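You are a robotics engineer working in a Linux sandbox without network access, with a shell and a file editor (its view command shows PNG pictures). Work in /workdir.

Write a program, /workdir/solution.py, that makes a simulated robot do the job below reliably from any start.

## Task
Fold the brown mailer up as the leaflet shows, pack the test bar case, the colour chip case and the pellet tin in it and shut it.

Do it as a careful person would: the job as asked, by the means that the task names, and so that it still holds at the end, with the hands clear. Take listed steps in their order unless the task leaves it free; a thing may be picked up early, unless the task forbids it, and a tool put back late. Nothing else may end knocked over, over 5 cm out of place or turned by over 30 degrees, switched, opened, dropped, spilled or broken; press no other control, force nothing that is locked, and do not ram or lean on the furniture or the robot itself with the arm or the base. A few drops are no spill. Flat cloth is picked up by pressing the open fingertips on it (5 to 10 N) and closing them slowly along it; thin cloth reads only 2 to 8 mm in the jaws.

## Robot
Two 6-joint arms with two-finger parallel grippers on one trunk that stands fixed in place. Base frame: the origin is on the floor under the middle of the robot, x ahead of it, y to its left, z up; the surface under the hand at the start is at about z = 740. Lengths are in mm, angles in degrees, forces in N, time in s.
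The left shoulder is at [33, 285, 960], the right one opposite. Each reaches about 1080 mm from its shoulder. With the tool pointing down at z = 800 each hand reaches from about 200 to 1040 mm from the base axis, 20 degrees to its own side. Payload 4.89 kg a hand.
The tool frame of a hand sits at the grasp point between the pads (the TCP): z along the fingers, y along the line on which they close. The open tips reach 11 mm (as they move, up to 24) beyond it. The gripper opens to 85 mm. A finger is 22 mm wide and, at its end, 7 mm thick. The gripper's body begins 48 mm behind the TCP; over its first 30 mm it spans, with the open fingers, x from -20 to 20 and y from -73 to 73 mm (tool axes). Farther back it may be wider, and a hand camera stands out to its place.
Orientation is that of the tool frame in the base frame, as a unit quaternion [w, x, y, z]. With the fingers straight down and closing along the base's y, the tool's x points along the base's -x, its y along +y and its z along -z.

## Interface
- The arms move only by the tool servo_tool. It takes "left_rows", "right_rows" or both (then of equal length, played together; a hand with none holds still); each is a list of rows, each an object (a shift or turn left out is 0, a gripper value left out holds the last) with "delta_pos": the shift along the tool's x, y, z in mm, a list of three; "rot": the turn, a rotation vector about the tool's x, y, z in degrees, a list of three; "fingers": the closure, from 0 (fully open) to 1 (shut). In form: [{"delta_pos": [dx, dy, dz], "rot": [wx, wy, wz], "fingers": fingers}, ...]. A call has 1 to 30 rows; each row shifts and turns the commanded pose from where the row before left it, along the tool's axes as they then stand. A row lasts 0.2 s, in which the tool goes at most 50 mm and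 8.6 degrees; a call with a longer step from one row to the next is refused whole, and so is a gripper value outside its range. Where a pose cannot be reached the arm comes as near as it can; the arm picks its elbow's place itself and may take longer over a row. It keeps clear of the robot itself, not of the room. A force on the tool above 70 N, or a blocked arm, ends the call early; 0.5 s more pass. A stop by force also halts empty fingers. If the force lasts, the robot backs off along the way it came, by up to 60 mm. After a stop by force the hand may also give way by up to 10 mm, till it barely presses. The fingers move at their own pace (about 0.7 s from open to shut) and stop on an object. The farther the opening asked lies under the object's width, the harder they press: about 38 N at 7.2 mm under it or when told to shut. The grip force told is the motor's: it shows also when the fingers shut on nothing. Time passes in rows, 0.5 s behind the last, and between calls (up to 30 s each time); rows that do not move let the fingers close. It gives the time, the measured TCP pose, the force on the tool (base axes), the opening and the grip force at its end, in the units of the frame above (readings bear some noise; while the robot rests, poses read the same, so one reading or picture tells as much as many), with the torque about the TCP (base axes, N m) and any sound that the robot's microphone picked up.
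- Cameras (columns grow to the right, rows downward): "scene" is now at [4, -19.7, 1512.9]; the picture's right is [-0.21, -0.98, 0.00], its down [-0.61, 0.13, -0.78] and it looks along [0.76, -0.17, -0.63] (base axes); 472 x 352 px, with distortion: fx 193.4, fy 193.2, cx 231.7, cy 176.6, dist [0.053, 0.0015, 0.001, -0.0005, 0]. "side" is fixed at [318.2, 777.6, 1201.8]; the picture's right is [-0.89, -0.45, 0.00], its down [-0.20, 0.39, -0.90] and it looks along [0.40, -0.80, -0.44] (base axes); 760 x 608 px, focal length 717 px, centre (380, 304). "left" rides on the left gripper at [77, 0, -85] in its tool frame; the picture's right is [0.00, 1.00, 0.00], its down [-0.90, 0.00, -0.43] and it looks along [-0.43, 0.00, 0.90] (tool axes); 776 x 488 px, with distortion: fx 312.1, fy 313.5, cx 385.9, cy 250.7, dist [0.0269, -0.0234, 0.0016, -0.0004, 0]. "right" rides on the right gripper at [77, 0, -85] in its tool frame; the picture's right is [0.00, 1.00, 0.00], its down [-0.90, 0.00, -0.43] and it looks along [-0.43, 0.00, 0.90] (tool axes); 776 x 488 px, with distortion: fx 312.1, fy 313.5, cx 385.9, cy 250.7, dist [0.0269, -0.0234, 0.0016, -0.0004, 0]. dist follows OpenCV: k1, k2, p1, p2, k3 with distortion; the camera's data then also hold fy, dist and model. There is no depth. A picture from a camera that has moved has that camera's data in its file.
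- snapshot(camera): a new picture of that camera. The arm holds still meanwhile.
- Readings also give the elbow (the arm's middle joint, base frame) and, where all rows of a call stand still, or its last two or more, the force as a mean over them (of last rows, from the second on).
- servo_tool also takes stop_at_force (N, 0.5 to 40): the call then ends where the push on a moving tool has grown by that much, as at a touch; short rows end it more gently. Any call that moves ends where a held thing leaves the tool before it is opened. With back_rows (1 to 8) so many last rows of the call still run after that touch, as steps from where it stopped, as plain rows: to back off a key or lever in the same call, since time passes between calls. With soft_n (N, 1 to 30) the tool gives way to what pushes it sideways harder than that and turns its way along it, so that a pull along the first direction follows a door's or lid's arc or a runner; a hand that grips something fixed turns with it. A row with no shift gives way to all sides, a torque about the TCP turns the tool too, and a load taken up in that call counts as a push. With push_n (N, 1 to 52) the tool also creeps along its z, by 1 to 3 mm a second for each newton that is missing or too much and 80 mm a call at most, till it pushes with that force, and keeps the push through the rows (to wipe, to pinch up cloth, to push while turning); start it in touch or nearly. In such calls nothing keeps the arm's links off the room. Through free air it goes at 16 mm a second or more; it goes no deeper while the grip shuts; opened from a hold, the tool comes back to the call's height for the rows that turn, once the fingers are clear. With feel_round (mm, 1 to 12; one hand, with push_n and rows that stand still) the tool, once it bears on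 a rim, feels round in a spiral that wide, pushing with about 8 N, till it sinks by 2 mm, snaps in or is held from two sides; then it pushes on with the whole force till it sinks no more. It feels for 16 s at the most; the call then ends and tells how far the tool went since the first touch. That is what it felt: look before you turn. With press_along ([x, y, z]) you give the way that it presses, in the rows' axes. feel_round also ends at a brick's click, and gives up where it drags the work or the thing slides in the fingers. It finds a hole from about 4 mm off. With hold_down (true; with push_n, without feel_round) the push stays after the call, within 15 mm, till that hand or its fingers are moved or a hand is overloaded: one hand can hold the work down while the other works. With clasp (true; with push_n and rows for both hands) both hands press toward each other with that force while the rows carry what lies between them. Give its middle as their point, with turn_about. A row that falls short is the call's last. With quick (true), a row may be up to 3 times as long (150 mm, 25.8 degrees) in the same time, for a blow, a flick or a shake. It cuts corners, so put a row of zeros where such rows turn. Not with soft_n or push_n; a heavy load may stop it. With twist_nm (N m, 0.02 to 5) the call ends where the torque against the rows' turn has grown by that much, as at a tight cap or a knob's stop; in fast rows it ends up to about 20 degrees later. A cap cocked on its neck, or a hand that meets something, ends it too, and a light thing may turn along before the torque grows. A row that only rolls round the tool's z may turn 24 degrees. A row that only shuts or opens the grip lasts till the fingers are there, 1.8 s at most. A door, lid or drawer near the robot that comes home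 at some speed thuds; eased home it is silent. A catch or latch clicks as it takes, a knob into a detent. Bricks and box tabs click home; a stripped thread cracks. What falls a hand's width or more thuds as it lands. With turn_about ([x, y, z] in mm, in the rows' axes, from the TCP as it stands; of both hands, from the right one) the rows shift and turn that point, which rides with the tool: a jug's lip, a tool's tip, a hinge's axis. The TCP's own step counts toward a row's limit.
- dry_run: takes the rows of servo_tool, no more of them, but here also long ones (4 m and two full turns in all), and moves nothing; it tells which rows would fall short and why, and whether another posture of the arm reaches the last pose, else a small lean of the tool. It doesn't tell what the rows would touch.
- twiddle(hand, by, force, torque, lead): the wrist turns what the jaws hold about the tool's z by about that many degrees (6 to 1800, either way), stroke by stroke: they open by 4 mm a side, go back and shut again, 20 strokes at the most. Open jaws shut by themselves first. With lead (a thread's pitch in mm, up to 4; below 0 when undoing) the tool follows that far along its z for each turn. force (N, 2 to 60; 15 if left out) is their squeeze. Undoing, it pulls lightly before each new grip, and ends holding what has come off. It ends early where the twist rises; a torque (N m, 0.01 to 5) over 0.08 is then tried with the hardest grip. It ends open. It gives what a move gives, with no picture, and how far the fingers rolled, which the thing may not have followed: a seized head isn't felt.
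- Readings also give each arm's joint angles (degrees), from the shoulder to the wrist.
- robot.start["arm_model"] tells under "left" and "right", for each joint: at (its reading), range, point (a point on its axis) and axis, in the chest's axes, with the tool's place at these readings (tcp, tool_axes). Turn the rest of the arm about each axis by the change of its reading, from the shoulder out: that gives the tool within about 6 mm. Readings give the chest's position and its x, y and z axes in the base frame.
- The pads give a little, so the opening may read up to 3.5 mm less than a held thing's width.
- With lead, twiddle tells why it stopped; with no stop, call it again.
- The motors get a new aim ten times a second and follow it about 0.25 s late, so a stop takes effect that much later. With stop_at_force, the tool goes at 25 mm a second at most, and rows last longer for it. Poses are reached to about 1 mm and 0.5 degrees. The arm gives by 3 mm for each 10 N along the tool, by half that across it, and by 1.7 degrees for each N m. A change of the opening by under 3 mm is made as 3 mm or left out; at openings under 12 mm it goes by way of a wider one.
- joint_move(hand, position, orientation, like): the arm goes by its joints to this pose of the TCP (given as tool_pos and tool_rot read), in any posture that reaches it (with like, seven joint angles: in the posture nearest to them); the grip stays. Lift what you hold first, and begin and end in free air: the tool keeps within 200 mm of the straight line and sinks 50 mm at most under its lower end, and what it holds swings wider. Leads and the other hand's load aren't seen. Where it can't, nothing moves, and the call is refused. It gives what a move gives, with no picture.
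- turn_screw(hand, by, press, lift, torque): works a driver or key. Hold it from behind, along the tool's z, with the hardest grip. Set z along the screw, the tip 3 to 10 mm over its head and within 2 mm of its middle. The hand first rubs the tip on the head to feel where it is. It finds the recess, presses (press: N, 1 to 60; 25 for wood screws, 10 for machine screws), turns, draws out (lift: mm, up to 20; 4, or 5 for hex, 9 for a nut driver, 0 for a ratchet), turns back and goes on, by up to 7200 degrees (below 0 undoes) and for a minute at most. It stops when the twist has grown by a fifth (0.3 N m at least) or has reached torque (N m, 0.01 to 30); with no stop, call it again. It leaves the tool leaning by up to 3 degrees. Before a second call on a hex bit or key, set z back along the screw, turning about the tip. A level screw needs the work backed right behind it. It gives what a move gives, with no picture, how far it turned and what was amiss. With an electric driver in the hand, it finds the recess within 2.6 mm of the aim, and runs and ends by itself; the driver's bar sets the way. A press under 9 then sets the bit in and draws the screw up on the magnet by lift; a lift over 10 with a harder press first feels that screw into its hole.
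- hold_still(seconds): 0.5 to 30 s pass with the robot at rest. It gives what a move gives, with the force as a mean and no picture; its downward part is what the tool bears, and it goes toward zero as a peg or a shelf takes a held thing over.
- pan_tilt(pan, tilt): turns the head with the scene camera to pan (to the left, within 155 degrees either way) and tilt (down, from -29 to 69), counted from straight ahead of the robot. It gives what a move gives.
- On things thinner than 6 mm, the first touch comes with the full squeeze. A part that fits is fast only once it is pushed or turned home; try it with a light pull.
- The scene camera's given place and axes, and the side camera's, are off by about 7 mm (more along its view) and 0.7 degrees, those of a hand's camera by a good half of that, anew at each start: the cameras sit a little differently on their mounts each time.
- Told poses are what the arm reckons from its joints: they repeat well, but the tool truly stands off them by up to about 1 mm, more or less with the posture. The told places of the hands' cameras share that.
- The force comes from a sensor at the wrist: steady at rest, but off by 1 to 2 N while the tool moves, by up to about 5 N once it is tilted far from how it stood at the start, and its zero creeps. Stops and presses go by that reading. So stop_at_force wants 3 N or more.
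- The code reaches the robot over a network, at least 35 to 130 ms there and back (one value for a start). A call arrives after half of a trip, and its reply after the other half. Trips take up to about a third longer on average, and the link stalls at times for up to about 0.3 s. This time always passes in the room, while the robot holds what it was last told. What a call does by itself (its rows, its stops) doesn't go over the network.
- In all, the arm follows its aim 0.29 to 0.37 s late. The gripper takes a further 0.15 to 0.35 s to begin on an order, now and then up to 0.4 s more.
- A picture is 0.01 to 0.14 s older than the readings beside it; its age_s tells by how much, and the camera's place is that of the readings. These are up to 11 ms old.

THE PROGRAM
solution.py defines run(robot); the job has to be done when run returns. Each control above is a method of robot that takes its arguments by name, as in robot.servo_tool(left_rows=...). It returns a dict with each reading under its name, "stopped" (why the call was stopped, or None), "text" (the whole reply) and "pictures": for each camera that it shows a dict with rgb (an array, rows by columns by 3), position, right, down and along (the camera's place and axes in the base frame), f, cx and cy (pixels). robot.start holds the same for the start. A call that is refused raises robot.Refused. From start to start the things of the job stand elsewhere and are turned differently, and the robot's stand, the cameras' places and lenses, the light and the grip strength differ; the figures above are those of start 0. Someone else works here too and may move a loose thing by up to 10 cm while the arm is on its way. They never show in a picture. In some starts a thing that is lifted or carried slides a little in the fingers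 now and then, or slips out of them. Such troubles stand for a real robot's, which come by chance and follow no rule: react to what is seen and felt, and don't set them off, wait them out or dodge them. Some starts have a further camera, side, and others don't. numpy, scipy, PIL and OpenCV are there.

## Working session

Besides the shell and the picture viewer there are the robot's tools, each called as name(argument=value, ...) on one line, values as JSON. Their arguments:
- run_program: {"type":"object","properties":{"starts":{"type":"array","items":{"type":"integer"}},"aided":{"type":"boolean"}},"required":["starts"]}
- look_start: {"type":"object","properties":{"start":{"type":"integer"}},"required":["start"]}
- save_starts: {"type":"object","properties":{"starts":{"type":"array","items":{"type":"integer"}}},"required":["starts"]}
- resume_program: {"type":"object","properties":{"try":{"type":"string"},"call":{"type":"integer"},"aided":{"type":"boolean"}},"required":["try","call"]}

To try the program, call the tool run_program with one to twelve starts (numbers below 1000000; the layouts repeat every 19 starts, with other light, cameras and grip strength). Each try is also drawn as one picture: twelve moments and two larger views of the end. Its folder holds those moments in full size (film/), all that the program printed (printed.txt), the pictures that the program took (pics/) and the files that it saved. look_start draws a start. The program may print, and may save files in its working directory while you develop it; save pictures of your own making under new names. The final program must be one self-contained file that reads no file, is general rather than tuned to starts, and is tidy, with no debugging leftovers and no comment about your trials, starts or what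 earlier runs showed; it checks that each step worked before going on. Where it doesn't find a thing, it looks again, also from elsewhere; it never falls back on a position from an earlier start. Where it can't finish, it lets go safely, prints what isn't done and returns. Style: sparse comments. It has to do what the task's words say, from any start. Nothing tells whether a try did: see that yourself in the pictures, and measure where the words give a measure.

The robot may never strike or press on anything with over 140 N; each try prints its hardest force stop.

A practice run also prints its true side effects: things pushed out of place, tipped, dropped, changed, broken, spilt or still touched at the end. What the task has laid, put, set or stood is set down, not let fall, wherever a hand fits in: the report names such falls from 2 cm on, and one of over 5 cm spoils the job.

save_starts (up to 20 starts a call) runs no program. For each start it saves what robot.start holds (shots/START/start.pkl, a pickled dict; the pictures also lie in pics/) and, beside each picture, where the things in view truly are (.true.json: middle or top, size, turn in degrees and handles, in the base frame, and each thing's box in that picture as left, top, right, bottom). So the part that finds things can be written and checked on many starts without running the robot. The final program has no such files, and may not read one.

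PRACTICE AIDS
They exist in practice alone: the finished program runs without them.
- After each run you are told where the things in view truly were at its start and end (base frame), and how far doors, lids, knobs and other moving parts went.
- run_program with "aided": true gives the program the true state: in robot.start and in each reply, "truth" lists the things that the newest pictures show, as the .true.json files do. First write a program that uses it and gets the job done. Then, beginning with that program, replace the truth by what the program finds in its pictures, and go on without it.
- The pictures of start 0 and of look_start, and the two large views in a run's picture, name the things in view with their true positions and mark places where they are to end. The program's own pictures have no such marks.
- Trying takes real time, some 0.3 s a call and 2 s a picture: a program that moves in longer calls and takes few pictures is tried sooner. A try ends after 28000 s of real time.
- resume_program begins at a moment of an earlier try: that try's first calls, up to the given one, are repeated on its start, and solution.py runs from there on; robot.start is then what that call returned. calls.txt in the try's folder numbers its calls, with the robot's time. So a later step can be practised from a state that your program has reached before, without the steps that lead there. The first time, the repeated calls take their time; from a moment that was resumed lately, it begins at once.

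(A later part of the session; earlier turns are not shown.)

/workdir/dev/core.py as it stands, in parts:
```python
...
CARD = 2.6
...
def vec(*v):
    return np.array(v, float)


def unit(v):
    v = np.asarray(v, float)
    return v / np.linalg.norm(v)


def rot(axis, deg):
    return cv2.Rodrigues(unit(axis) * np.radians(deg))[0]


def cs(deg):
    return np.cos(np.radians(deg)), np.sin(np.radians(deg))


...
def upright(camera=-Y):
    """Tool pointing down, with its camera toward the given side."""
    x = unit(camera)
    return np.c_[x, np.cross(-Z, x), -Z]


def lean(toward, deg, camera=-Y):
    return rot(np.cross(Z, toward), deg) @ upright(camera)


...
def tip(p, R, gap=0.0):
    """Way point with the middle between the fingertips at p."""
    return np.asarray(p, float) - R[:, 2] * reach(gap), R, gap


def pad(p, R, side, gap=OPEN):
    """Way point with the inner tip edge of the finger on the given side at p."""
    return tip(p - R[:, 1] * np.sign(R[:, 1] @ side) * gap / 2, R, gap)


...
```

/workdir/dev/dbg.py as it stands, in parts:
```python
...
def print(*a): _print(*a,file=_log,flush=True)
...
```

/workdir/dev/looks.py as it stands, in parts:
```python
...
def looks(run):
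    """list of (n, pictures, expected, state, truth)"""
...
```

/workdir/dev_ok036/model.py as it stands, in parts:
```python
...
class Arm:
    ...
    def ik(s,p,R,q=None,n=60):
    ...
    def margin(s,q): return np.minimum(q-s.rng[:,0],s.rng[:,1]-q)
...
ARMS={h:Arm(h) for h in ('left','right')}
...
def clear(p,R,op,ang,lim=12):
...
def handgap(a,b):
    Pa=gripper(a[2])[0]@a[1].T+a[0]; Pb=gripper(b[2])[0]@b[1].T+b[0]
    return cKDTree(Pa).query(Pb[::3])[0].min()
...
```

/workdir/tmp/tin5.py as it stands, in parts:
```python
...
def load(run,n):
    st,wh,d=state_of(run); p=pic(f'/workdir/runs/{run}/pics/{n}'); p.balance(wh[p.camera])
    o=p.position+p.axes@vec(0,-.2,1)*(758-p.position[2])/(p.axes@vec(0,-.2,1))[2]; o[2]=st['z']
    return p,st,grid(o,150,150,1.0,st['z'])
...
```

```bash
cd /workdir && for s in 1 8 10 11 12 15 16 18; do echo == $s; awk '/STEP lift the lid/{on=1} /STEP raise the back/{on=0} on' runs/039_start$s/log.txt | grep -v " l:\[" | sed 's/ servo//; s/  */ /g; s/o=[0-9.]*//' | awk '/touch/{k=1} k' | grep -v "r:\[17[0-9]\.[0-9] 5" | head -${N:-11} | cut -c1-100; done
```

```text
== 1
 c 155 t=305 r:[ 92.5 186.2 15.8] F=[-1.1 0.6 0.4]  touch lid=-0 back=0
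 c 156 t=306 r:[ 90.6 184.8 16. ] F=[0.3 0.7 0. ]  lid=-0 back=0
 c 157 t=308 r:[ 91. 178.5 16. ] F=[-0.4 2.5 1.6]  lid=-0 back=0
 c 158 t=310 r:[ 91.1 178.1 16.1] F=[-1. 8.2 -1.4]  lid=-0 back=0
 c 159 t=311 r:[ 91.6 177.7 15.7] F=[-0.5 10.8 -0.1]  lid=-0 back=0
 c 160 t=318 r:[ 91.7 119.2 136.6] F=[2.2 5.6 2.4]  back=35 lid=22
 c 161 t=319 r:[ 91.7 119.1 136.6] F=[2. 5.6 2.2]  back=35 lid=22
 c 162 t=322 r:[ 90.8 174.4 94.8] F=[-0.1 -0.8 -0.5]  back=12 lid=8
 c 163 t=323 r:[180.9 174.4 165.1] F=[-0.4 -0.1 -0.2]  back=12 lid=8
 look #165 q=0.88 at=[613.7 1.7 268.5] err=[-1.3 0.7 -0.5] back=12/12 lid=7/8
 c 166 t=331 r:[ 94.4 250.5 56.6] F=[ 0.9 -0.2 1. ]  back=12 lid=8
== 8
 c 135 t=265 r:[ 92.7 189. 15.8] F=[-0.6 -1.6 1.7]  touch lid=0 back=0
 c 136 t=267 r:[ 91.1 184.7 15.8] F=[-0.2 0.4 2.5]  lid=0 back=0
 c 137 t=269 r:[ 90.9 178.2 15.6] F=[-0.7 1.3 2.2]  lid=-0 back=0
 c 138 t=270 r:[ 91. 176.6 15.7] F=[-0.7 7.9 -0.3]  lid=-0 back=0
 c 139 t=271 r:[ 91.2 176.5 15.6] F=[-1.3 8.2 1.3]  lid=-0 back=0
 c 140 t=273 r:[ 91.8 176. 15.5] F=[ 1.7 10.4 -0.8]  lid=-0 back=0
 c 141 t=280 r:[ 92.4 117.3 135.1] F=[1.9 2.8 1.3]  back=32 lid=26
 c 142 t=281 r:[ 92.5 117.3 135.1] F=[2. 2.9 1.1]  back=32 lid=26
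 c 143 t=284 r:[ 90.8 172.8 95. ] F=[-0.6 -0.1 0.1]  back=10 lid=9
 c 144 t=285 r:[180.9 173.6 165.2] F=[ 0.1 -1.3 0. ]  back=10 lid=9
 look #146 q=0.89 at=[635.8 -0.4 -90.4] err=[ 0.8 -0.4 -0.4] back=11/10 lid=8/9
== 10
 c 104 t=220 r:[ 91.2 187.1 15.9] F=[0.4 1. 0.8]  touch lid=-0 back=0
 c 105 t=222 r:[ 90.5 184.7 15.9] F=[1.1 1. 0.9]  lid=-0 back=0
 c 106 t=223 r:[ 90.4 178.6 15.9] F=[0.7 3.8 0. ]  lid=-0 back=0
 c 107 t=225 r:[ 90.6 178.3 16.1] F=[ 0.7 8.3 -1.2]  lid=-0 back=0
 c 108 t=226 r:[ 91.2 177.9 15.9] F=[ 0.7 10. -0.7]  lid=-0 back=0
 c 109 t=233 r:[ 91.4 120. 138. ] F=[2.3 6. 3.1]  back=40 lid=14
 c 110 t=234 r:[ 91.4 119.9 138. ] F=[2.1 5.9 3.4]  back=40 lid=14
 c 111 t=237 r:[ 90.4 173.5 94.8] F=[ 0.8 -0.3 -1.1]  back=14 lid=-0
 c 112 t=238 r:[180.6 174.3 165. ] F=[ 0.2 -0.1 -0.8]  back=14 lid=-0
 look #114 q=0.89 at=[545. 1.7 -91.5] err=[-1. 1.7 -0.5] back=13/14 lid=2/-0
 c 115 t=247 r:[ 93.8 249.4 55. ] F=[ 1.1 -0.4 1.2]  back=14 lid=-0
== 11
 c 124 t=254 r:[ 92. 187.4 15.4] F=[ 0.3 -1.1 1.2]  touch lid=-0 back=0
 c 125 t=256 r:[ 90.9 184.3 15.8] F=[ 1.1 -1.2 1.2]  lid=-0 back=0
 c 126 t=258 r:[ 90.6 177.5 15.9] F=[-0.1 4.7 0.4]  lid=-0 back=0
 c 127 t=259 r:[ 90.7 177.4 15.9] F=[-0.2 6.4 -0.3]  lid=-0 back=0
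 c 128 t=260 r:[ 90.9 177.2 16.1] F=[ 0.3 8.8 -0.3]  lid=-0 back=0
 c 129 t=267 r:[ 91. 117.8 136.4] F=[ 0.7 -0.5 -0.3]  back=6 lid=-1
 c 130 t=268 r:[ 91. 117.8 136.4] F=[ 0.6 -0.5 -0.4]  back=6 lid=-1
 c 131 t=271 r:[ 91.1 173.3 94.2] F=[ 0.5 -0.9 -0.2]  back=6 lid=-1
 c 132 t=273 r:[181. 173.9 164.1] F=[ 0.3 -0.1 0.1]  back=6 lid=-1
 look #134 q=0.90 at=[570.1 -3.3 -87.7] err=[0.1 0.7 0.3] back=6/6 lid=0/-1
lift the lid off the table: not yet done
== 12
 c 168 t=316 r:[ 91.7 186.6 15.9] F=[-0.1 -0.7 1.6]  touch lid=-0 back=0
 c 169 t=318 r:[ 91. 185. 15.9] F=[1.3 0.8 2.3]  lid=-0 back=0
 c 170 t=320 r:[ 90.8 178.2 15.7] F=[-0.1 3.9 2.7]  lid=-0 back=0
 c 171 t=321 r:[ 91. 177.8 15.6] F=[-0.5 8.6 1.4]  lid=-0 back=0
 c 172 t=322 r:[ 91.7 177.2 16.1] F=[ 1.1 10.4 -0.1]  lid=-0 back=0
 c 173 t=329 r:[ 92. 118.7 136.5] F=[2. 4.5 1.7]  back=34 lid=24
 c 174 t=330 r:[ 92. 118.6 136.5] F=[1.8 4.5 1.7]  back=34 lid=24
 c 175 t=333 r:[ 91.5 173.2 94. ] F=[-0.2 -0.6 -0.2]  back=11 lid=8
 c 176 t=334 r:[181.6 173.3 164.4] F=[-0.5 -0.4 -0.4]  back=11 lid=8
 c 177 t=338 r:[178. 51.9 287.5] F=[ 0.5 -0.4 -1. ]  back=11 lid=8
 look #178 q=0.52 at=[634.1 -1. -90.7] err=[0.1 1. 0.3] back=12/11 lid=7/8
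== 15
 c 164 t=314 r:[ 92. 187.7 15.9] F=[-0.2 0.6 0.7]  touch lid=-0 back=0
 c 165 t=315 r:[ 90.9 184.5 15.7] F=[0.6 1.7 2.3]  lid=-0 back=0
 c 166 t=317 r:[ 91.4 177.8 15.7] F=[0.4 2.7 3.3]  lid=-0 back=0
 c 167 t=319 r:[ 91.4 177.3 15.8] F=[-0.6 9.1 0.7]  lid=-0 back=0
 c 168 t=320 r:[ 91.3 177.2 15.8] F=[-0.4 9.6 2. ]  lid=-0 back=0
 c 169 t=321 r:[ 92.6 176.6 16.1] F=[ 1.2 10.9 0.2]  lid=-0 back=0
 c 170 t=328 r:[ 91.2 117. 135.1] F=[ 0.2 0.7 -0.4]  back=4 lid=5
 c 171 t=329 r:[ 91.2 117.1 135.1] F=[ 0.3 -0.1 0. ]  back=4 lid=5
 c 172 t=332 r:[ 91.5 173.8 94.7] F=[ 0.2 -0.2 -0.1]  back=4 lid=5
 c 173 t=333 r:[181.5 174.5 164.5] F=[-0.1 0.3 -0.3]  back=4 lid=5
 look #175 q=0.91 at=[634.6 -0.7 -90.1] err=[0.6 0.3 0.9] back=4/4 lid=6/5
== 16
 c 134 t=270 r:[ 92.3 187. 15.5] F=[0.5 0.7 2.6]  touch lid=-0 back=0
 c 135 t=272 r:[ 90.8 184.5 15.6] F=[1.8 1.7 3.3]  lid=-0 back=0
 c 136 t=273 r:[ 90.8 178. 15.5] F=[0.8 2.9 3.9]  lid=-0 back=0
 c 137 t=275 r:[ 91.3 177.2 15.5] F=[0.4 9.7 1.5]  lid=-0 back=0
 c 138 t=276 r:[ 91.4 177.1 15.4] F=[ 2.1 11.3 1.2]  lid=-0 back=0
 c 139 t=283 r:[ 92. 118.4 135.5] F=[2.8 4.9 2.6]  back=33 lid=25
 c 140 t=284 r:[ 92. 118.4 135.6] F=[2.7 4.9 2.7]  back=33 lid=25
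 c 141 t=287 r:[ 91. 173.7 94.5] F=[1.1 0.1 0.9]  back=11 lid=9
 c 142 t=288 r:[181.2 174.6 164.2] F=[0.2 0.9 0.6]  back=11 lid=9
 look #144 q=0.54 at=[633.7 -0.1 -90.4] err=[ 0.7 -0.1 -0.4] back=11/11 lid=7/9
 c 145 t=298 r:[ 94.5 248.7 55.6] F=[ 1.3 -0.7 0. ]  back=11 lid=9
== 18
 c 164 t=319 r:[ 93. 187.5 16. ] F=[ 0.3 -1.6 0.7]  touch lid=-0 back=0
 c 165 t=321 r:[ 90.5 183.8 15.7] F=[1. 0.6 2.3]  lid=-0 back=0
 c 166 t=323 r:[ 90.5 177.8 15.8] F=[-0. 1.6 2.6]  lid=-0 back=0
 c 167 t=324 r:[ 91.5 176.6 16. ] F=[ 0.6 9.6 -0.5]  lid=-0 back=0
 c 168 t=331 r:[ 91.4 118.5 138.1] F=[2.4 5.2 3.6]  back=40 lid=15
 c 169 t=332 r:[ 91.4 118.5 138.1] F=[2.3 5.2 3.5]  back=40 lid=15
 c 170 t=335 r:[ 90.6 172.8 94.8] F=[ 0. -1. -0.5]  back=14 lid=-0
 c 171 t=337 r:[180.9 173.4 164.8] F=[-0.4 -0.7 -0.2]  back=14 lid=-0
 look #173 q=0.90 at=[635. 0.3 269.3] err=[1. 0.3 0.3] back=12/14 lid=2/-0
 c 174 t=345 r:[ 92.9 248.6 55. ] F=[ 2. -1.9 -1.4]  back=14 lid=-0
 c 175 t=348 r:[ 48.2 248.4 55.3] F=[ 2. -2.1 -1.6]  lid=-0 back=14
```

```bash
cd /workdir && cat > tmp/a1.py <<'EOF'
import pickle,sys
for run in sys.argv[1:]:
    L=pickle.load(open(f'/workdir/runs/{run}/looks.pkl','rb')); print(run)
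    for n,cams,e,st,th,wh in L:
        if abs(st['back'])<5: continue
        g=lambda k:f"{th[k]['now']:.0f}" if k in th else '-'
        print(n,len(cams),'front',g('front wall'),'back',g('back wall'),f"({st['back']:.0f})",'lid',g('lid'),f"({st['lid']:.0f})",'tuck',g('tuck flap'),'|',','.join(k[:12] for k in e)[:50])
EOF
python3 tmp/a1.py 039_start18; ./LC 039_start12 194 204 120; cat dev/model.py | head -130
```

```text
039_start18
173 1 front 93 back 14 (12) lid -0 (2) tuck - | back,lid
180 1 front 93 back 37 (35) lid 1 (2) tuck - | back,lid
188 1 front 93 back 36 (35) lid 1 (2) tuck - | 
199 1 front 91 back 90 (88) lid -0 (1) tuck 0 | back,lid,left back ea,right back e
207 1 front 91 back 90 (88) lid -0 (1) tuck - | 
216 1 front 88 back 84 (83) lid -0 (1) tuck - | right front ,right back e
224 1 front 88 back 84 (83) lid -0 (1) tuck - | 
233 1 front 88 back 84 (82) lid -0 (1) tuck - | left front e,left back ea
248 1 front 88 back 84 (82) lid -0 (1) tuck - | left wall,left top,left inner
256 1 front 88 back 84 (82) lid -0 (1) tuck - | 
271 1 front 88 back 84 (82) lid -0 (1) tuck - | right wall,right top,right inner
286 1 front 88 back 88 (86) lid -0 (1) tuck - | right wall,right top,right inner
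294 1 front 88 back 88 (86) lid -0 (1) tuck - | 
310 1 front 89 back 89 (88) lid -0 (1) tuck - | left wall,left top,left inner
315 2 front - back - (88) lid -0 (1) tuck 0 | 
338 2 front - back - (88) lid -0 (1) tuck 0 | 
362 2 front - back - (87) lid -1 (1) tuck 0 | 
385 1 front 89 back 89 (87) lid -1 (1) tuck 0 | 
391 1 front 90 back 90 (87) lid -1 (1) tuck 0 | left wing
398 1 front 90 back 90 (87) lid -1 (1) tuck 0 | 
406 1 front 90 back 89 (88) lid 0 (2) tuck 48 | tuck,lid
412 1 front 90 back 90 (88) lid -1 (2) tuck 48 | right wing
426 2 front - back - (90) lid - (92) tuck - | lid,tuck
 c 194 t=386 r:[ 94.6 233. 111.2] F=[ 0.9 0.2 -0.8] o=85.2 l.back ear=0 lid=9 r.back ear=0
 c 195 t=389 r:[ 48.7 232.5 111.3] F=[ 0.6 -0.6 -1.9] o=85.2 lid=9 l.back ear=0 back=30 r.back ear=0
 c 196 t=395 r:[ 49.9 -86. 175.2] F=[ 0.3 0.4 -1. ] o=85.2 l.back ear=0 lid=16
 c 197 hold_ t=399 l:[-182.6 2.1 16.2] F=[ 4.2 -6.7 47.4] o=85.5 r:[ 49.9 -85.9 175.2] F=[ 0.3 0. -1.3] o=85.2 l.back ea
 c 198 t=403 r:[154.1 152.7 198.8] F=[-0.2 -0.9 -1.6] o=85.2 l.back ear=0 lid=10 r.back ear=0
 c 199 t=407 r:[119.8 130.5 42. ] F=[ 0.3 -0.6 -2.3] o=0.0 r.back ear=0 l.back ear=0 back=70 lid=10
 c 200 t=413 r:[70.9 27. 54.2] F=[ 1.1 9.5 21.4] o=0.0 r.back ear=-18 l.back ear=-18 back=146 lid=8
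 c 201 hold_ t=422 l:[-183. 2.4 16.1] F=[ 4.2 -5.7 48.7] o=86.0 r:[70.7 23.6 49.2] F=[ 2.2 3.3 12.3] o=0.0 r.back ear=-4
 c 202 t=427 r:[289.9 111.2 142.6] F=[-0.2 -0.4 -2.7] o=0.0 l.back ear=-20 back=91 r.back ear=-20
 c 203 t=432 r:[176.7 51.7 288.8] F=[ 0.6 -0.9 -1. ] o=85.2 l.back ear=-20 back=91 lid=7
 look #204 q=0.54 at=[632.7 -0.9 -90.5] err=[-1.3 1.1 0.5] front=88/82 back=90/91 lid=8/7 LBE=-30/-20 RBE=-21
STEP fold the r.ears in call 204 t=432
import numpy as np, pickle, cv2
from scipy.spatial.transform import Rotation as Rot
from scipy.spatial import cKDTree
from PIL import Image
AM=pickle.load(open('/workdir/shots/0/start.pkl','rb'))['arm_model']
J=[0,1,3,4,5,6]
def rv(a): return Rot.from_rotvec(a).as_matrix()
class Arm:
    def __init__(s,h):
        m=AM[h]; s.at=np.array(m['at'])[J]; s.rng=np.array(m['range'])[J]
        s.pt=np.array(m['point'])[J]+[0,0,960]; s.ax=np.array(m['axis'])[J]; s.ax/=np.linalg.norm(s.ax,axis=1)[:,None]
        s.tcp=np.array(m['tcp'])+[0,0,960]; s.R0=Rot.from_matrix(np.array(m['tool_axes']).T).as_matrix()
    def fk(s,q):
        R=np.eye(3);t=np.zeros(3);P=[];Ax=[]
        for i in range(6):
            p=R@s.pt[i]+t; a=R@s.ax[i]; P.append(p);Ax.append(a)
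            D=rv(a*np.radians(q[i]-s.at[i])); R=D@R; t=D@(t-p)+p
        return R@s.tcp+t,R@s.R0,np.array(P),np.array(Ax)
    def ik(s,p,R,q=None,n=60):
        q=np.array(s.at if q is None else q,float)
        for _ in range(n):
            p0,R0,P,Ax=s.fk(q)
            e=np.r_[p-p0,Rot.from_matrix(R@R0.T).as_rotvec()*200]
            if np.linalg.norm(e)<0.05: break
            Jm=np.r_[np.cross(Ax,p0-P).T,Ax.T*200]
            d=np.degrees(np.linalg.solve(Jm.T@Jm+25*np.eye(6),Jm.T@e))
            q+=d*min(1,15/np.abs(d).max())
        return q,np.linalg.norm(e)
    def margin(s,q): return np.minimum(q-s.rng[:,0],s.rng[:,1]-q)
    def capsules(s,q):
        p,R,P,Ax=s.fk(q); z=R[:,2]
        el=P[2]; up=P[1]+Ax[1]*((el-P[1])@Ax[1])
        inn=P[3]+Ax[2]*0
        off=(P[4]-P[3]); n=off/np.linalg.norm(off)
        e2=el+n*(((P[3]-el)@n)+0)
        return [(P[3]-n*55,P[4]-n*10,45),(P[4]-(P[5]-P[4])*0.5,P[5],45),(P[5]-z*55,P[5]+z*100,42),(e2,P[3],42)]
ARMS={h:Arm(h) for h in ('left','right')}
def boxpts(c,hs,R=np.eye(3),d=3.0):
    g=[np.linspace(-h,h,max(2,int(np.ceil(2*h/d))+1)) for h in hs]
    G=np.stack(np.meshgrid(*g,indexing='ij'),-1).reshape(-1,3)
    G=G[(np.abs(np.abs(G)-hs)<1e-6).any(1)]
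    return G@R.T+c
def link(a,b,hx,r,d=3.0):
    a=np.array([0,*a]);b=np.array([0,*b]);v=b-a;L=np.linalg.norm(v);v=v/L
    return boxpts((a+b)/2,np.array([hx,r,L/2+r*0.7]),np.c_[[1,0,0],np.cross(v,[1,0,0]),v],d)
def tiplen(op):
    y=op/2+7.5-13.2; return -77.2+np.sqrt(57.5**2-y*y)+44.4
_G={}
def gripper(op):
    """surface points in the tool frame and a label each: 0 pad, 1 finger, 2 body, 3 camera"""
    op=round(op)
    if op in _G: return _G[op]
    y=op/2; L=tiplen(op); piv=(y+7.5,L-44.4); kn=(y+25.5,L-51)
    a=np.arctan2(piv[0]-13.2,piv[1]+77.2); da=np.arctan2(37,44)-a
    dr=(30.6+31.7*np.cos(-0.119+da),-83.2+31.7*np.sin(-0.119+da))
    F=[(boxpts([0,y+3.3,L-18.75],np.array([11,3.3,18.75]),d=2),0),(boxpts([0,y+9.5,L-23],np.array([7.5,3,16])),1),
       (link(piv,kn,13.5,6),1),(link((y+7,L-38),piv,13.5,6),1),(link((13.2,-77.2),piv,19.5,5.5),1),(link(kn,dr,6,5),1),(link((30.6,-83.2),dr,12,6),1)]
    F+= [(p*[1,-1,1],l) for p,l in F]
    F+=[(boxpts([0,0,-77],np.array([19.5,37,13]),d=4),2),(boxpts([0,0,-100],np.array([30,41,10]),d=5),2)]
    t=np.linspace(0,2*np.pi,48,endpoint=False)
    F+=[(np.concatenate([np.c_[39*np.cos(t),39*np.sin(t),t*0+z] for z in range(-240,-108,6)]),2)]
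    Rc=np.array([[0,1,0],[-.9,0,-.43],[-.43,0,.9]]).T
    F+=[(boxpts(np.array([77,0,-85])-Rc[:,2]*12,np.array([22,22,13]),Rc,4),3),(boxpts([55,0,-118],np.array([20,15,6]),d=5),3)]
    _G[op]=(np.concatenate([p for p,l in F]),np.concatenate([np.full(len(p),l) for p,l in F])); return _G[op]
def mir(P,s): return [(s*x,y) for x,y in P]
PAN={'base':(None,None,None,[(-98.3,-56.5),(98.3,-56.5),(98.3,56.5),(-98.3,56.5)]),
 'F':('base',(0,-56.5),(-1,0),[(-95.5,-56.5),(95.5,-56.5),(95.5,-119.5),(-95.5,-119.5)]),
 'B':('base',(0,56.5),(1,0),[(-95.5,56.5),(95.5,56.5),(95.5,119.5),(-95.5,119.5)]),
 'lid':('B',(0,119.6),(1,0),[(-87,119.6),(87,119.6),(87,229),(-87,229)]),
 'tuck':('lid',(0,229),(1,0),[(-82,229),(82,229),(82,270),(77,281),(66,285),(-66,285),(-77,281),(-82,270)])}
for s,n in ((1,'R'),(-1,'L')):
    ax=(0,-s)
    PAN[n+'FE']=('F',(95*s,0),ax,mir([(95,-60),(143,-60),(148,-65),(148,-102),(124,-116),(95,-117.5)],s))
    PAN[n+'BE']=('B',(95*s,0),ax,mir([(95,60),(143,60),(148,65),(148,102),(124,116),(95,117.5)],s))
    PAN[n+'O']=('base',(98.3*s,0),ax,mir([(98.3,-58.5),(162,-58.5),(162,58.5),(98.3,58.5)],s))
    PAN[n+'T']=(n+'O',(161.3*s,0),ax,mir([(161.3,-54.5),(168.2,-54.5),(168.2,54.5),(161.3,54.5)],s))
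    PAN[n+'I']=(n+'T',(168.2*s,0),ax,mir([(168.2,-54.5),(230,-51),(230,51),(168.2,54.5)],s))
    PAN[n+'W']=('lid',(87*s,0),ax,mir([(87,121),(102,126),(118,137),(132,153),(141,170),(141,205),(87,222)],s))
def panels(ang):
    T={}
    for n,(par,pv,ax,poly) in PAN.items():
        if par is None: T[n]=(np.eye(3),np.zeros(3)); continue
        R,t=T[par]; D=rv(np.array([*ax,0.])*np.radians(ang.get(n,0))); p=np.array([*pv,1.3])
        T[n]=(R@D,R@(p-D@p)+t)
    return T
def polydist(Q,poly):
    P=np.array(poly,float); Pn=np.roll(P,-1,0); d=Pn-P
    w=Q[:,None,:]-P[None]; t=np.clip((w*d).sum(-1)/(d*d).sum(-1),0,1)
    dist=np.linalg.norm(w-t[...,None]*d,axis=-1).min(1)
    cr=d[None,:,0]*w[...,1]-d[None,:,1]*w[...,0]
    return np.where((cr>=0).all(1)|(cr<=0).all(1),0,dist)
def clear(p,R,op,ang,lim=12):
    G,lab=gripper(op); W=G@R.T+p; out={}
    for n,(Rp,t) in panels(ang).items():
        Q=(W-t)@Rp; m=np.abs(Q[:,2]-1.3)<lim+2
        if not m.any(): continue
        d=np.hypot(polydist(Q[m,:2],PAN[n][3]),Q[m,2]-1.3)-1.3
        for l in range(4):
            k=lab[m]==l
            if k.any() and d[k].min()<lim: out[n+':'+'pfbc'[l]]=round(float(d[k].min()),1)
    for l in range(4):
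        z=W[lab==l,2].min()
        if z<lim and l>0: out['table:'+'pfbc'[l]]=round(float(z),1)
    return out
def handgap(a,b):
    Pa=gripper(a[2])[0]@a[1].T+a[0]; Pb=gripper(b[2])[0]@b[1].T+b[0]
    return cKDTree(Pa).query(Pb[::3])[0].min()
def draw(ang,hands,size=420,span=520,cen=(0,30,110)):
    ims=[]
    for right,up in (((1,0,0),(0,0,1)),((0,1,0),(0,0,1)),((1,0,0),(0,1,0))):
        im=np.full((size,size,3),255,np.uint8); M=np.array([right,up],float)*[[1],[-1]]*size/span
        px=lambda P:((P-cen)@M.T+size/2).astype(int)
        for p,R,op in hands:
            G,lab=gripper(op); q=px(G@R.T+p); k=((q>=0)&(q<size)).all(1)
            im[q[k,1],q[k,0]]=np.array([(220,0,0),(0,0,0),(130,130,130),(0,90,220)])[lab[k]]
        for n,(Rp,t) in panels(ang).items():
            P=np.c_[PAN[n][3],np.full(len(PAN[n][3]),1.3)]@Rp.T+t
            cv2.polylines(im,[px(P)],True,(190,120,20),1)
        ims.append(im)
    return np.concatenate(ims,1)
```

```bash
cd /workdir && cat dev/m.py; cat > tmp/c1.py <<'EOF'
exec(open('/workdir/dev/core.py').read())
exec(open('/workdir/dev/model.py').read())
def stage(lid,ears,side,front=93):
    a={'F':front,'B':90,'lid':lid}
    for n in 'LR':
        a[n+'FE']=a[n+'BE']=ears; a[n+'O'],a[n+'T'],a[n+'I']=side
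    return a
for v,to,deg,cam in ((-5,(1,0),8,(0.6,-1)),(5,(0.6,-0.8),13,(0.6,-1)),(5,(0.6,-0.8),13,(0.3,-1)),(8,(0.55,-0.83),15,(0.3,-1)),(8,(0.55,-0.83),15,(0.6,-1)),(12,(0.45,-0.89),18,(0.3,-1)),(0,(0.6,-0.8),13,(0.3,-1))):
    R=lean(unit((*to,0)),deg,(*cam,0)); print(v,to,deg,cam)
    for name,a in (('lid0',stage(0,-30,(0,0,0))),('lid10',stage(10,87,(48,4,26))),('lid18',stage(18,87,(90,92,87),97))):
        out={}
        for p in ((35,v,2.6),(35,v,40),(35,v,85),(47,v,125),(130,v-10,150)):
            for k,d in clear(*tip(p,R),a,lim=16).items():
                if not k.startswith(('base','table')): out[k]=min(d,out.get(k,99))
        print('   ',name,out)
EOF
python3 tmp/c1.py
```

```text
import sys; sys.path.insert(0,'/workdir/dev')
from model import *
np.set_printoptions(precision=1,suppress=True,linewidth=200)
def unit(v): v=np.asarray(v,float); return v/np.linalg.norm(v)
def A(*v): return np.array(v,float)
def frame(z,x):
    z=unit(z); x=np.asarray(x,float); x=unit(x-z*(x@z)); return np.c_[x,np.cross(z,x),z]
def rot(axis,deg): return Rot.from_rotvec(unit(axis)*np.radians(deg)).as_matrix()
X,Y,Z=np.eye(3)
def lean(o,t,cam=-Y): return rot(np.cross(Z,o),t)@frame(-Z,cam)
B=rot(Z,-90)
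def kin(h,p,R,x,y=0):
    q,e=ARMS[h].ik(A(x,y,740)+B@p,B@R); return f"q={q.round()} e={e:.0f} m={ARMS[h].margin(q).min():.0f}"
-5 (1, 0) 8 (0.6, -1)
    lid0 {'lid:b': 13.4, 'tuck:b': 13.4}
    lid10 {'lid:f': 3.1, 'lid:b': -1.2, 'tuck:b': -1.3, 'RBE:f': 12.5, 'RW:f': 1.7, 'RW:b': 9.6, 'tuck:f': 4.9}
    lid18 {'lid:f': -1.2, 'lid:b': -1.3, 'tuck:b': -1.3, 'RBE:f': 12.5, 'RO:f': 6.8, 'RT:f': 2.5, 'RI:f': 2.5, 'RW:f': -1.2, 'RW:b': 2.2, 'tuck:f': -1.3, 'lid:p': 14.8, 'tuck:p': 14.9}
5 (0.6, -0.8) 13 (0.6, -1)
    lid0 {'F:f': 14.8}
    lid10 {'F:f': 14.8, 'lid:b': 8.0, 'RBE:f': 15.5, 'lid:f': 7.4, 'tuck:b': 0.2, 'RW:f': 8.2, 'tuck:f': 10.0}
    lid18 {'F:f': 12.2, 'lid:b': -1.2, 'tuck:b': -1.3, 'RBE:f': 15.5, 'RO:f': 8.7, 'RT:f': 4.1, 'RI:f': 4.1, 'RW:f': -0.2, 'RW:b': 10.1, 'lid:f': -0.9, 'tuck:f': -1.3, 'lid:p': 11.4, 'tuck:p': 11.4}
5 (0.6, -0.8) 13 (0.3, -1)
    lid0 {}
    lid10 {'RBE:f': 15.6, 'lid:b': 14.4, 'tuck:b': 6.6, 'RW:b': 15.2, 'tuck:f': 15.9}
    lid18 {'lid:b': -0.3, 'tuck:b': -1.2, 'RBE:f': 15.6, 'RO:f': 4.3, 'RT:f': 0.1, 'RI:f': 0.1, 'RW:b': 4.0, 'lid:f': 1.9, 'tuck:f': -1.3, 'RW:f': 6.5, 'lid:p': 11.9, 'tuck:p': 11.9}
8 (0.55, -0.83) 15 (0.3, -1)
    lid0 {}
    lid10 {'RBE:f': 14.8, 'lid:b': 15.6, 'tuck:b': 7.8, 'lid:f': 15.5, 'tuck:f': 15.6}
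    lid18 {'lid:b': 1.3, 'tuck:b': -1.3, 'RBE:f': 14.8, 'RO:f': 3.4, 'RT:f': -0.7, 'RT:b': 15.3, 'RI:f': -0.7, 'RI:b': 15.3, 'RW:b': 3.7, 'lid:f': 0.4, 'tuck:f': -1.3, 'RW:f': 6.5, 'lid:p': 10.3, 'tuck:p': 10.4}
8 (0.55, -0.83) 15 (0.6, -1)
    lid0 {'F:f': 13.3}
    lid10 {'F:f': 13.3, 'lid:b': 9.2, 'RBE:f': 14.8, 'lid:f': 7.8, 'tuck:b': 1.4, 'RW:f': 8.5, 'tuck:f': 10.4}
    lid18 {'F:f': 11.9, 'lid:b': -0.9, 'tuck:b': -1.3, 'RBE:f': 14.8, 'RO:f': 8.1, 'RT:f': 3.5, 'RI:f': 3.5, 'RW:f': -0.1, 'RW:b': 9.7, 'lid:f': -0.9, 'tuck:f': -1.3, 'lid:p': 9.8, 'tuck:p': 9.9}
12 (0.45, -0.89) 18 (0.3, -1)
    lid0 {}
    lid10 {'RBE:f': 15.1, 'tuck:b': 11.0, 'lid:f': 14.1, 'tuck:f': 14.2}
    lid18 {'tuck:b': -1.3, 'RBE:f': 15.1, 'RO:f': 3.3, 'RO:b': 15.9, 'RT:f': -0.9, 'RT:b': 13.7, 'RI:f': -0.9, 'RI:b': 13.7, 'lid:b': 4.9, 'RW:b': 6.3, 'lid:f': -1.1, 'tuck:f': -1.3, 'RW:f': 7.6, 'lid:p': 8.8, 'tuck:p': 8.9, 'RW:p': 14.6}
0 (0.6, -0.8) 13 (0.3, -1)
    lid0 {}
    lid10 {'RFE:f': 15.2, 'tuck:b': 11.5}
    lid18 {'F:f': 12.6, 'lid:b': 4.5, 'tuck:b': -1.3, 'RFE:f': 15.4, 'RO:f': 4.3, 'RT:f': 0.1, 'RI:f': 0.1, 'RW:b': 6.9, 'lid:f': 6.7, 'tuck:f': -1.2, 'RW:f': 11.4}
```

```bash
cd /workdir && cat > tmp/c2.py <<'EOF'
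exec(open('/workdir/dev/core.py').read())
exec(open('/workdir/dev/model.py').read())
def chain(hinge, lengths, angles):
    slopes = np.cumsum(angles)
    return vec(hinge, CARD / 2) + sum(n * vec(*cs(s)) for n, s in zip(lengths, slopes)), slopes[-1]
side=1; out=X
def at(p, tilt, gap): return pad(vec(side * p[0], 0, p[1]), lean(out, tilt), -out, gap)
def rolling(slope):
    top = np.clip(slope - 35, 0, 92)
    p, _ = chain(98.3, (63, 6.9, np.interp(slope, (118, 150), (10, 46))), (90, top, slope - top))
    p = p + (1.3 + 7 * np.clip((65 - slope) / 50, 0, 1)) * vec(*cs(slope))
    tilt = min(25, (180 - slope) * 0.45)
    return at(p, tilt, max((101 - p[0]) / cs(tilt)[0], np.interp(slope, (140, 160), (30, 0))))
W=[rolling(s) for s in range(40,151,10)]+[at((u,z),t,101-u) for u,z,t in ((73,22,9),(81,24.5,4),(90,28,0))]+[tip((94.5,v,z),upright()) for v in (-28,0,28) for z in (51,110)]
def ear(end,angle):
    c,s=cs(angle); off=1.3+4.5*abs(s)+10*abs(c)
    return tip((95+37*c+off*s,end*(58-37*s+off*c),15),lean(X,50))
E=[ear(e,a) for e in (-1,1) for a in (90,120,149)]
for u,v,to,deg,cam in ((35,-5,(1,0),8,(0.6,-1)),(31,0,(0.6,-0.8),13,(0.5,-1)),(31,0,(0.65,-0.75),14,(0.5,-1))):
    R=lean(unit((-to[0],to[1],0)),deg,(-cam[0],cam[1],0)); H=tip((-u,v,2.6),R)
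    print(u,v,to,deg,cam,'roll',[round(handgap(H,w)) for w in W],'ears',[round(handgap(H,w)) for w in E])
    for lid in (0,10,15):
        a={'F':96,'B':90,'lid':lid,**{n+k:x for n in 'LR' for k,x in (('FE',87),('BE',87),('O',90),('T',92),('I',87))}}; o={}
        for p in ((u,v,2.6),(u,v,20),(u,v,40),(u,v,85),(u+12,v,125),(130,v-10,150)):
            for k,d in clear(*tip(vec(*p)*(-1,1,1),R),a,lim=14).items():
                if not k.startswith(('base','table')): o[k]=min(d,o.get(k,99))
        print('   ',lid,o)
    B=rot(Z,-90)
    for x in (545,630,700):
        q,e=ARMS['left'].ik(vec(x,0,740)+B@H[0],B@H[1]); print('   ',x,q.round(),round(e,1),ARMS['left'].margin(q).min().round())
for lid in (0,3,6):
    a={'F':90,'B':90,'lid':lid}; o={}
    for w in W:
        for k,d in clear(*w,a,lim=14).items():
            if k.startswith(('lid','tuck','RW')): o[k]=min(d,o.get(k,99))
    print('worker',lid,o)
EOF
python3 tmp/c2.py
```

```text
35 -5 (1, 0) 8 (0.6, -1) roll [79, 75, 72, 70, 69, 69, 67, 66, 63, 52, 44, 41, 36, 33, 32, 39, 56, 35, 55, 39, 57] ears [109, 94, 80, 112, 98, 86]
    0 {'lid:b': 13.4, 'LBE:f': 12.5, 'LO:f': 6.8, 'LT:f': 2.5, 'LI:f': 2.5, 'tuck:b': 13.4}
    10 {'lid:b': -1.2, 'tuck:b': -1.3, 'LBE:f': 12.5, 'LO:f': 6.8, 'LT:f': 2.5, 'LI:f': 2.5, 'LW:b': 9.6, 'lid:f': 3.1, 'LW:f': 1.7, 'tuck:f': 4.9}
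    15 {'lid:f': -1.2, 'lid:b': -1.3, 'tuck:b': -1.3, 'LBE:f': 12.5, 'LO:f': 6.8, 'LT:f': 2.5, 'LI:f': 2.5, 'LW:f': -0.9, 'LW:b': 5.6, 'tuck:f': -1.3}
    545 [ 23.  34. 108. 146.  83.  -8.] 0.0 56.0
    630 [ 20.  41.  95. 139.  82. -11.] 0.0 69.0
    700 [ 18.  47.  83. 132.  82. -13.] 0.0 65.0
31 0 (0.6, -0.8) 13 (0.5, -1) roll [75, 71, 68, 66, 65, 65, 64, 64, 61, 49, 40, 39, 34, 30, 29, 31, 51, 32, 53, 44, 63] ears [102, 87, 72, 108, 94, 82]
    0 {'F:f': 11.7, 'LO:f': 9.9, 'LT:f': 5.6, 'LI:f': 5.6}
    10 {'F:f': 11.7, 'LO:f': 9.9, 'LT:f': 5.6, 'LI:f': 5.6, 'tuck:b': 6.8}
    15 {'F:f': 11.7, 'tuck:b': -1.3, 'LO:f': 9.9, 'LT:f': 5.6, 'LI:f': 5.6, 'lid:b': 5.4, 'lid:f': 6.0, 'tuck:f': 4.8, 'LW:f': 7.9}
    545 [ 25.  34. 114. 160.  87.  -1.] 0.0 50.0
    630 [ 22.  40. 101. 154.  87.  -4.] 0.0 63.0
    700 [ 20.  45.  90. 148.  86.  -7.] 0.0 67.0
31 0 (0.65, -0.75) 14 (0.5, -1) roll [77, 74, 71, 69, 67, 67, 67, 66, 63, 51, 43, 41, 37, 33, 32, 35, 55, 35, 58, 46, 67] ears [105, 90, 75, 109, 95, 83]
    0 {'F:f': 11.7, 'LO:f': 7.9, 'LT:f': 3.6, 'LI:f': 3.6}
    10 {'F:f': 11.7, 'LO:f': 7.9, 'LT:f': 3.6, 'LI:f': 3.6, 'tuck:b': 7.2}
    15 {'F:f': 11.7, 'LO:f': 7.9, 'LT:f': 3.6, 'LI:f': 3.6, 'lid:b': 5.8, 'tuck:b': -1.3, 'LW:b': 13.8, 'lid:f': 7.3, 'tuck:f': 5.1, 'LW:f': 8.0}
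    545 [ 25.  34. 114. 162.  86.  -2.] 0.0 50.0
    630 [ 21.  40. 102. 155.  85.  -5.] 0.0 62.0
    700 [ 19.  45.  91. 149.  85.  -7.] 0.0 67.0
worker 0 {'lid:f': 7.7, 'lid:b': 0.2, 'tuck:b': -0.4, 'RW:f': 7.7, 'RW:b': 0.2, 'tuck:f': 7.7}
worker 3 {'RW:b': 0.5, 'lid:b': 0.5, 'tuck:b': -1.2, 'lid:f': 2.0, 'tuck:f': -0.2, 'RW:f': 2.4, 'lid:p': 11.9, 'RW:p': 11.8}
worker 6 {'lid:b': -1.3, 'RW:b': -1.3, 'tuck:b': -1.3, 'lid:p': 7.5, 'lid:f': -1.3, 'tuck:f': -1.3, 'RW:p': 7.4, 'RW:f': -1.3}
```

```bash
cd /workdir && awk '/STEP make room beside the colour/{on=1} /STEP lay the/{on=0} on' runs/039_start12/log.txt | sed 's/ servo//; s/  */ /g; s/array//g; s/np\.//g' | cut -c1-150 | head -64; echo; awk '/STEP make room beside the pellet/{on=1} /STEP make room beside the colour/{on=0} on' runs/038_start8/log.txt | sed 's/ servo//; s/  */ /g; s/array//g; s/np\.//g' | cut -c1-150 | head -24
```

```text
STEP make room beside the colour chip case call 36 t=63
 c 37 t=66 l:[-185.5 131.6 290.3] F=[ 0.8 1. -0.6] o=85.2 
 see 38 colo (([-189.2, 254.3]), True_) (([0.3, 1.6]), 0.2, 748.0, 0)
 c 39 t=70 l:[-189.3 248.6 103. ] F=[1.2 0.5 0. ] o=76.5 
 see 40 colo (([-189.9, 253. ]), True_) (([-1. , 2.4]), 0.2, 748.0, 0)
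 c 41 t=71 l:[-188.8 248.3 48.7] F=[1.3 0.7 0.1] o=76.5 
 c 42 t=73 l:[-188.6 248.1 24.3] F=[1.6 0.7 1.5] o=76.5 
 c 43 t=75 l:[-188.6 246.1 29.4] F=[ 1.3 1.1 -0.8] o=42.5 
 c 44 t=76 l:[-188.6 246.1 35.8] F=[ 1.3 0.9 -0.6] o=84.8 
make room beside the colour chip case: the colour chip case was not gripped squarely
 c 45 t=79 l:[-192.3 226. 103.3] F=[ 0.8 0.9 -0.5] o=84.8 
 c 46 t=81 l:[-192.1 225.3 259.9] F=[ 1.1 1. -0.2] o=84.8 
 c 47 t=84 l:[-269.4 -50.6 231.2] F=[ 0.1 0.5 -0.5] o=40.0 
 c 48 t=86 r:[269.6 -49.9 233. ] F=[ 0. 0.2 -0.2] o=40.5 
 c 49 t=88 l:[-177.4 52.1 287.6] F=[1.8 0.5 1.6] o=85.2 r:[175.5 51.4 287.2] F=[ 0.8 -0.5 -0.7] o=84.8 
 look #51 q=0.90 at=[ 705. -34.9 -103.8] err=[-0. 1.1 0.2] 
 c 52 t=90 r:[270.4 -49.7 232.8] F=[0. 0.4 0.1] o=40.5 
 c 53 t=93 l:[-188.8 131.9 293.1] F=[ 1.4 1.1 -0.3] o=85.2 
 see 54 colo (([-248.4, 283.2]), True_) (([0.2, 1.2]), -0.1, 748.0, 0)
 c 55 t=94 l:[-248.3 133.9 299.6] F=[ 2.2 1.2 -0.2] o=85.2 
 see 56 colo (([-248.2, 283.1]), True_) (([0.1, 1.1]), -0.2, 748.0, 0)
 c 57 t=98 l:[-248. 277.8 105.2] F=[ 1.3 1.1 -0.1] o=76.5 
 see 58 colo (([-249.3, 281.9]), True_) (([-1.1, 2.2]), -0.2, 748.0, 0)
 c 59 t=99 l:[-248. 277.8 50.5] F=[ 1.3 0.9 -0.1] o=76.5 
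 c 60 t=101 l:[-248.6 277.5 25.6] F=[1.6 1. 0. ] o=76.5 
 c 61 t=103 l:[-248.5 275.3 33.4] F=[0.3 0.9 2.3] o=41.2 
 c 62 t=105 l:[-247.9 275.5 37.8] F=[ 1.3 0.9 -0.8] o=85.2 
make room beside the colour chip case: the colour chip case was not gripped squarely
 c 63 t=107 l:[-250.3 251.5 103.7] F=[ 1.4 1.1 -0.5] o=85.2 
 c 64 t=109 l:[-250. 251.2 260.2] F=[ 1.1 1.1 -0.7] o=85.2 
 c 65 t=112 l:[-270.6 -50.5 232.6] F=[ 0.1 0.2 -0.3] o=39.5 
 c 66 t=113 r:[270.1 -49.7 232.8] F=[ 0.2 -0. 0.2] o=40.5 
 c 67 t=115 l:[-177.1 52.2 288.4] F=[1.8 1. 1.7] o=85.2 r:[177.8 51.6 287.7] F=[ 0.8 -0.6 -1. ] o=85.2 
 look #69 q=0.90 at=[ 705. -35.3 -103.8] err=[-0. 0.7 0.2] 
 c 70 t=117 r:[269.4 -50.3 232.4] F=[0. 0.1 0. ] o=40.0 
 c 71 t=120 l:[-247.7 135. 298.6] F=[ 1.8 1.1 -0.9] o=85.2 
 see 72 colo (([-245. , 286.3]), True_) (([0.3, 0.5]), 0.6, 748.0, 0)
 c 73 t=123 l:[-244.9 281.5 105. ] F=[1.1 0.9 0.1] o=76.5 
 see 74 colo (([-246. , 285.4]), True_) (([-0.6, 1.4]), -0.1, 748.0, 0)
 c 75 t=124 l:[-244.7 281.1 50. ] F=[ 1.5 1.3 -0.3] o=76.5 
 c 76 t=126 l:[-244.8 281.2 25.5] F=[1.1 1.3 1.2] o=76.5 
 c 77 t=128 l:[-244.7 279.1 30.5] F=[ 1.3 1. -0.5] o=51.2 
 c 78 t=133 l:[-426.8 -42.5 39.5] F=[ 1.5 1. -1.1] o=51.2 
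 c 79 t=135 l:[-426.9 -42.2 30.4] F=[ 1.3 1.1 -0.2] o=51.2 touch
 c 80 t=138 l:[-426.9 -42.2 30.4] F=[ 1.4 1. -0.5] o=66.8 
 c 81 t=139 l:[-426.9 -42.5 70. ] F=[ 1.3 0.9 -0.3] o=67.2 
 c 82 t=140 l:[-426.6 -42.8 220.2] F=[ 1.8 0.5 -0.6] o=67.2 
 c 83 t=143 l:[-425.2 8.3 248.8] F=[-0.8 -0.3 -0.4] o=85.2 
 see 84 colo (([-427.4, -35.8]), True_) (([0.2, 1.9]), -0.8, 748.0, 0)

STEP make room beside the pellet tin call 22 t=42
 c 23 t=44 r:[293.4 92.4 248.5] F=[ 0.1 -0.7 -0.2] o=85.3 
 see 24 pell (([294.5, 49.6]), True) (([-0.1, -0.4]), False, 749.0, 0)
 c 25 t=48 r:[295. 49.1 98. ] F=[-0.5 -0.3 1.4] o=78.3 
 see 26 pell (([294.8, 51.1]), True) (([ 1.4, -0.7]), False, 749.0, 0)
 c 27 t=49 r:[295. 48.7 43.1] F=[-0.7 -0.3 0.7] o=78.3 
 c 28 t=51 r:[294.9 48.9 18.4] F=[-0.2 -0.1 0.6] o=78.3 
 c 29 t=53 r:[295.1 48.7 25. ] F=[0. 0. 0.4] o=44.3 
 c 30 t=55 r:[294.9 48.8 31.8] F=[-1.1 -0.4 -0.6] o=85.3 
make room beside the pellet tin: the pellet tin was not gripped squarely
 c 31 t=57 l:[-270.6 -51. 233.6] F=[-0.3 0.3 -0.5] o=40.0 
 c 32 t=60 r:[295. 49.2 102.2] F=[-0.2 -0.6 -0.5] o=85.3 
 c 33 t=62 r:[294.8 48.5 261.8] F=[-0.5 -0.5 -0.3] o=85.3 
 c 34 t=64 r:[269.3 -50.3 233.3] F=[-0.3 0. -0.2] o=39.7 
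 c 35 t=66 l:[-176.9 52.7 287.6] F=[ 0.2 -0.7 0.4] o=85.3 r:[176.9 51.9 287.4] F=[-0.4 -1.7 -1. ] o=85.3 
 look #37 q=0.97 at=[688.7 -80.7 -53.7] err=[-0.3 -1.7 -0.7] 
 c 38 t=69 l:[-269.7 -50.9 233.3] F=[0.3 0.3 0. ] o=39.7 
 c 39 t=71 r:[294.6 92.4 249.2] F=[-0.9 -0.4 -0.6] o=85.3 
 see 40 pell None None
 c 41 t=76 l:[-461.9 -230.1 368.6] F=[ 0.2 0.6 -0.5] o=85.3 r:[ 356.9 -230. 369. ] F=[-0.1 0.6 0. ] o=85.3 
 spots edge 533 {'test': ([ -3.1, -12.5]), 'colo': ([ 0.9, -12.5]), 'pell': ([-0.1, -0.5])}
 c 43 t=78 r:[277.9 16.7 248.4] F=[ 0.2 -0.7 -0.2] o=85.3 
 see 44 pell (([276.8, -26.7]), True) (([-0.1, 0.4]), False, 749.0, 0)
 c 45 t=82 r:[276.3 -26.8 98.3] F=[-0.3 -0.5 0.6] o=78.3 
```

```bash
cd /workdir && cat > tmp/c3.py <<'EOF'
exec(open('/workdir/dev/core.py').read())
exec(open('/workdir/dev/model.py').read())
import json,glob
A=ARMS['left']; print(A.pt[:3],A.rng)
for ang in (-20,-10,0,10,25):
  o=[]
  for tilt in (0,5,10,15,20):
    d=vec(*cs(ang),0); R=lean(-d,tilt,-X); q=None
    for r in range(800,1200,4):
        q,e=A.ik(vec(33,285,765)+d*r,R,q)
        if e>0.5 or q[2]<18: break
    o.append((tilt,r,round(q[2])))
  print(ang,o)
D=[]
for s in range(19):
    for f in glob.glob(f'/workdir/shots/{s}/pics/*scene.true.json'):
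        T=json.load(open(f)); T=T if isinstance(T,list) else T.get('things',T)
        for t in T:
            if 'mailer' not in t['name'] and ('case' in t['name'] or 'tin' in t['name']) and 'centre' in t:
                x,y=t['centre'][:2]; D.append((round(np.hypot(x-33,abs(y)-285)),s,t['name'][:4],x,y))
print(sorted(D)[::-1][:8])
EOF
python3 tmp/c3.py
```

```text
[[  60.   420.   960. ]
 [  33.6  284.6  960. ]
 [  76.7  409.6 1384.6]] [[-170.  170.]
 [ -95.  112.]
 [   2.  164.]
 [ -66.  273.]
 [-170.  170.]
 [-175.  175.]]
-20 [(0, 888, 15), (5, 908, 16), (10, 928, 16), (15, 948, 15), (20, 964, 17)]
-10 [(0, 912, 14), (5, 932, 16), (10, 952, 16), (15, 972, 15), (20, 988, 16)]
0 [(0, 936, 15), (5, 956, 16), (10, 976, 16), (15, 996, 15), (20, 1012, 17)]
10 [(0, 960, 15), (5, 980, 16), (10, 1000, 16), (15, 1020, 15), (20, 1036, 17)]
25 [(0, 992, 16), (5, 1012, 18), (10, 1032, 18), (15, 1052, 17), (20, 1072, 14)]
[(932, 12, 'colo', 954.0, 141.0), (892, 6, 'pell', 916.0, -157.0), (868, 5, 'pell', 895.0, -385.0), (853, 6, 'colo', 880.0, 384.0), (843, 4, 'colo', 861.0, 442.0), (820, 14, 'colo', 853.0, 309.0), (794, 16, 'test', 827.0, 257.0), (787, 12, 'test', 814.0, 381.0)]
```

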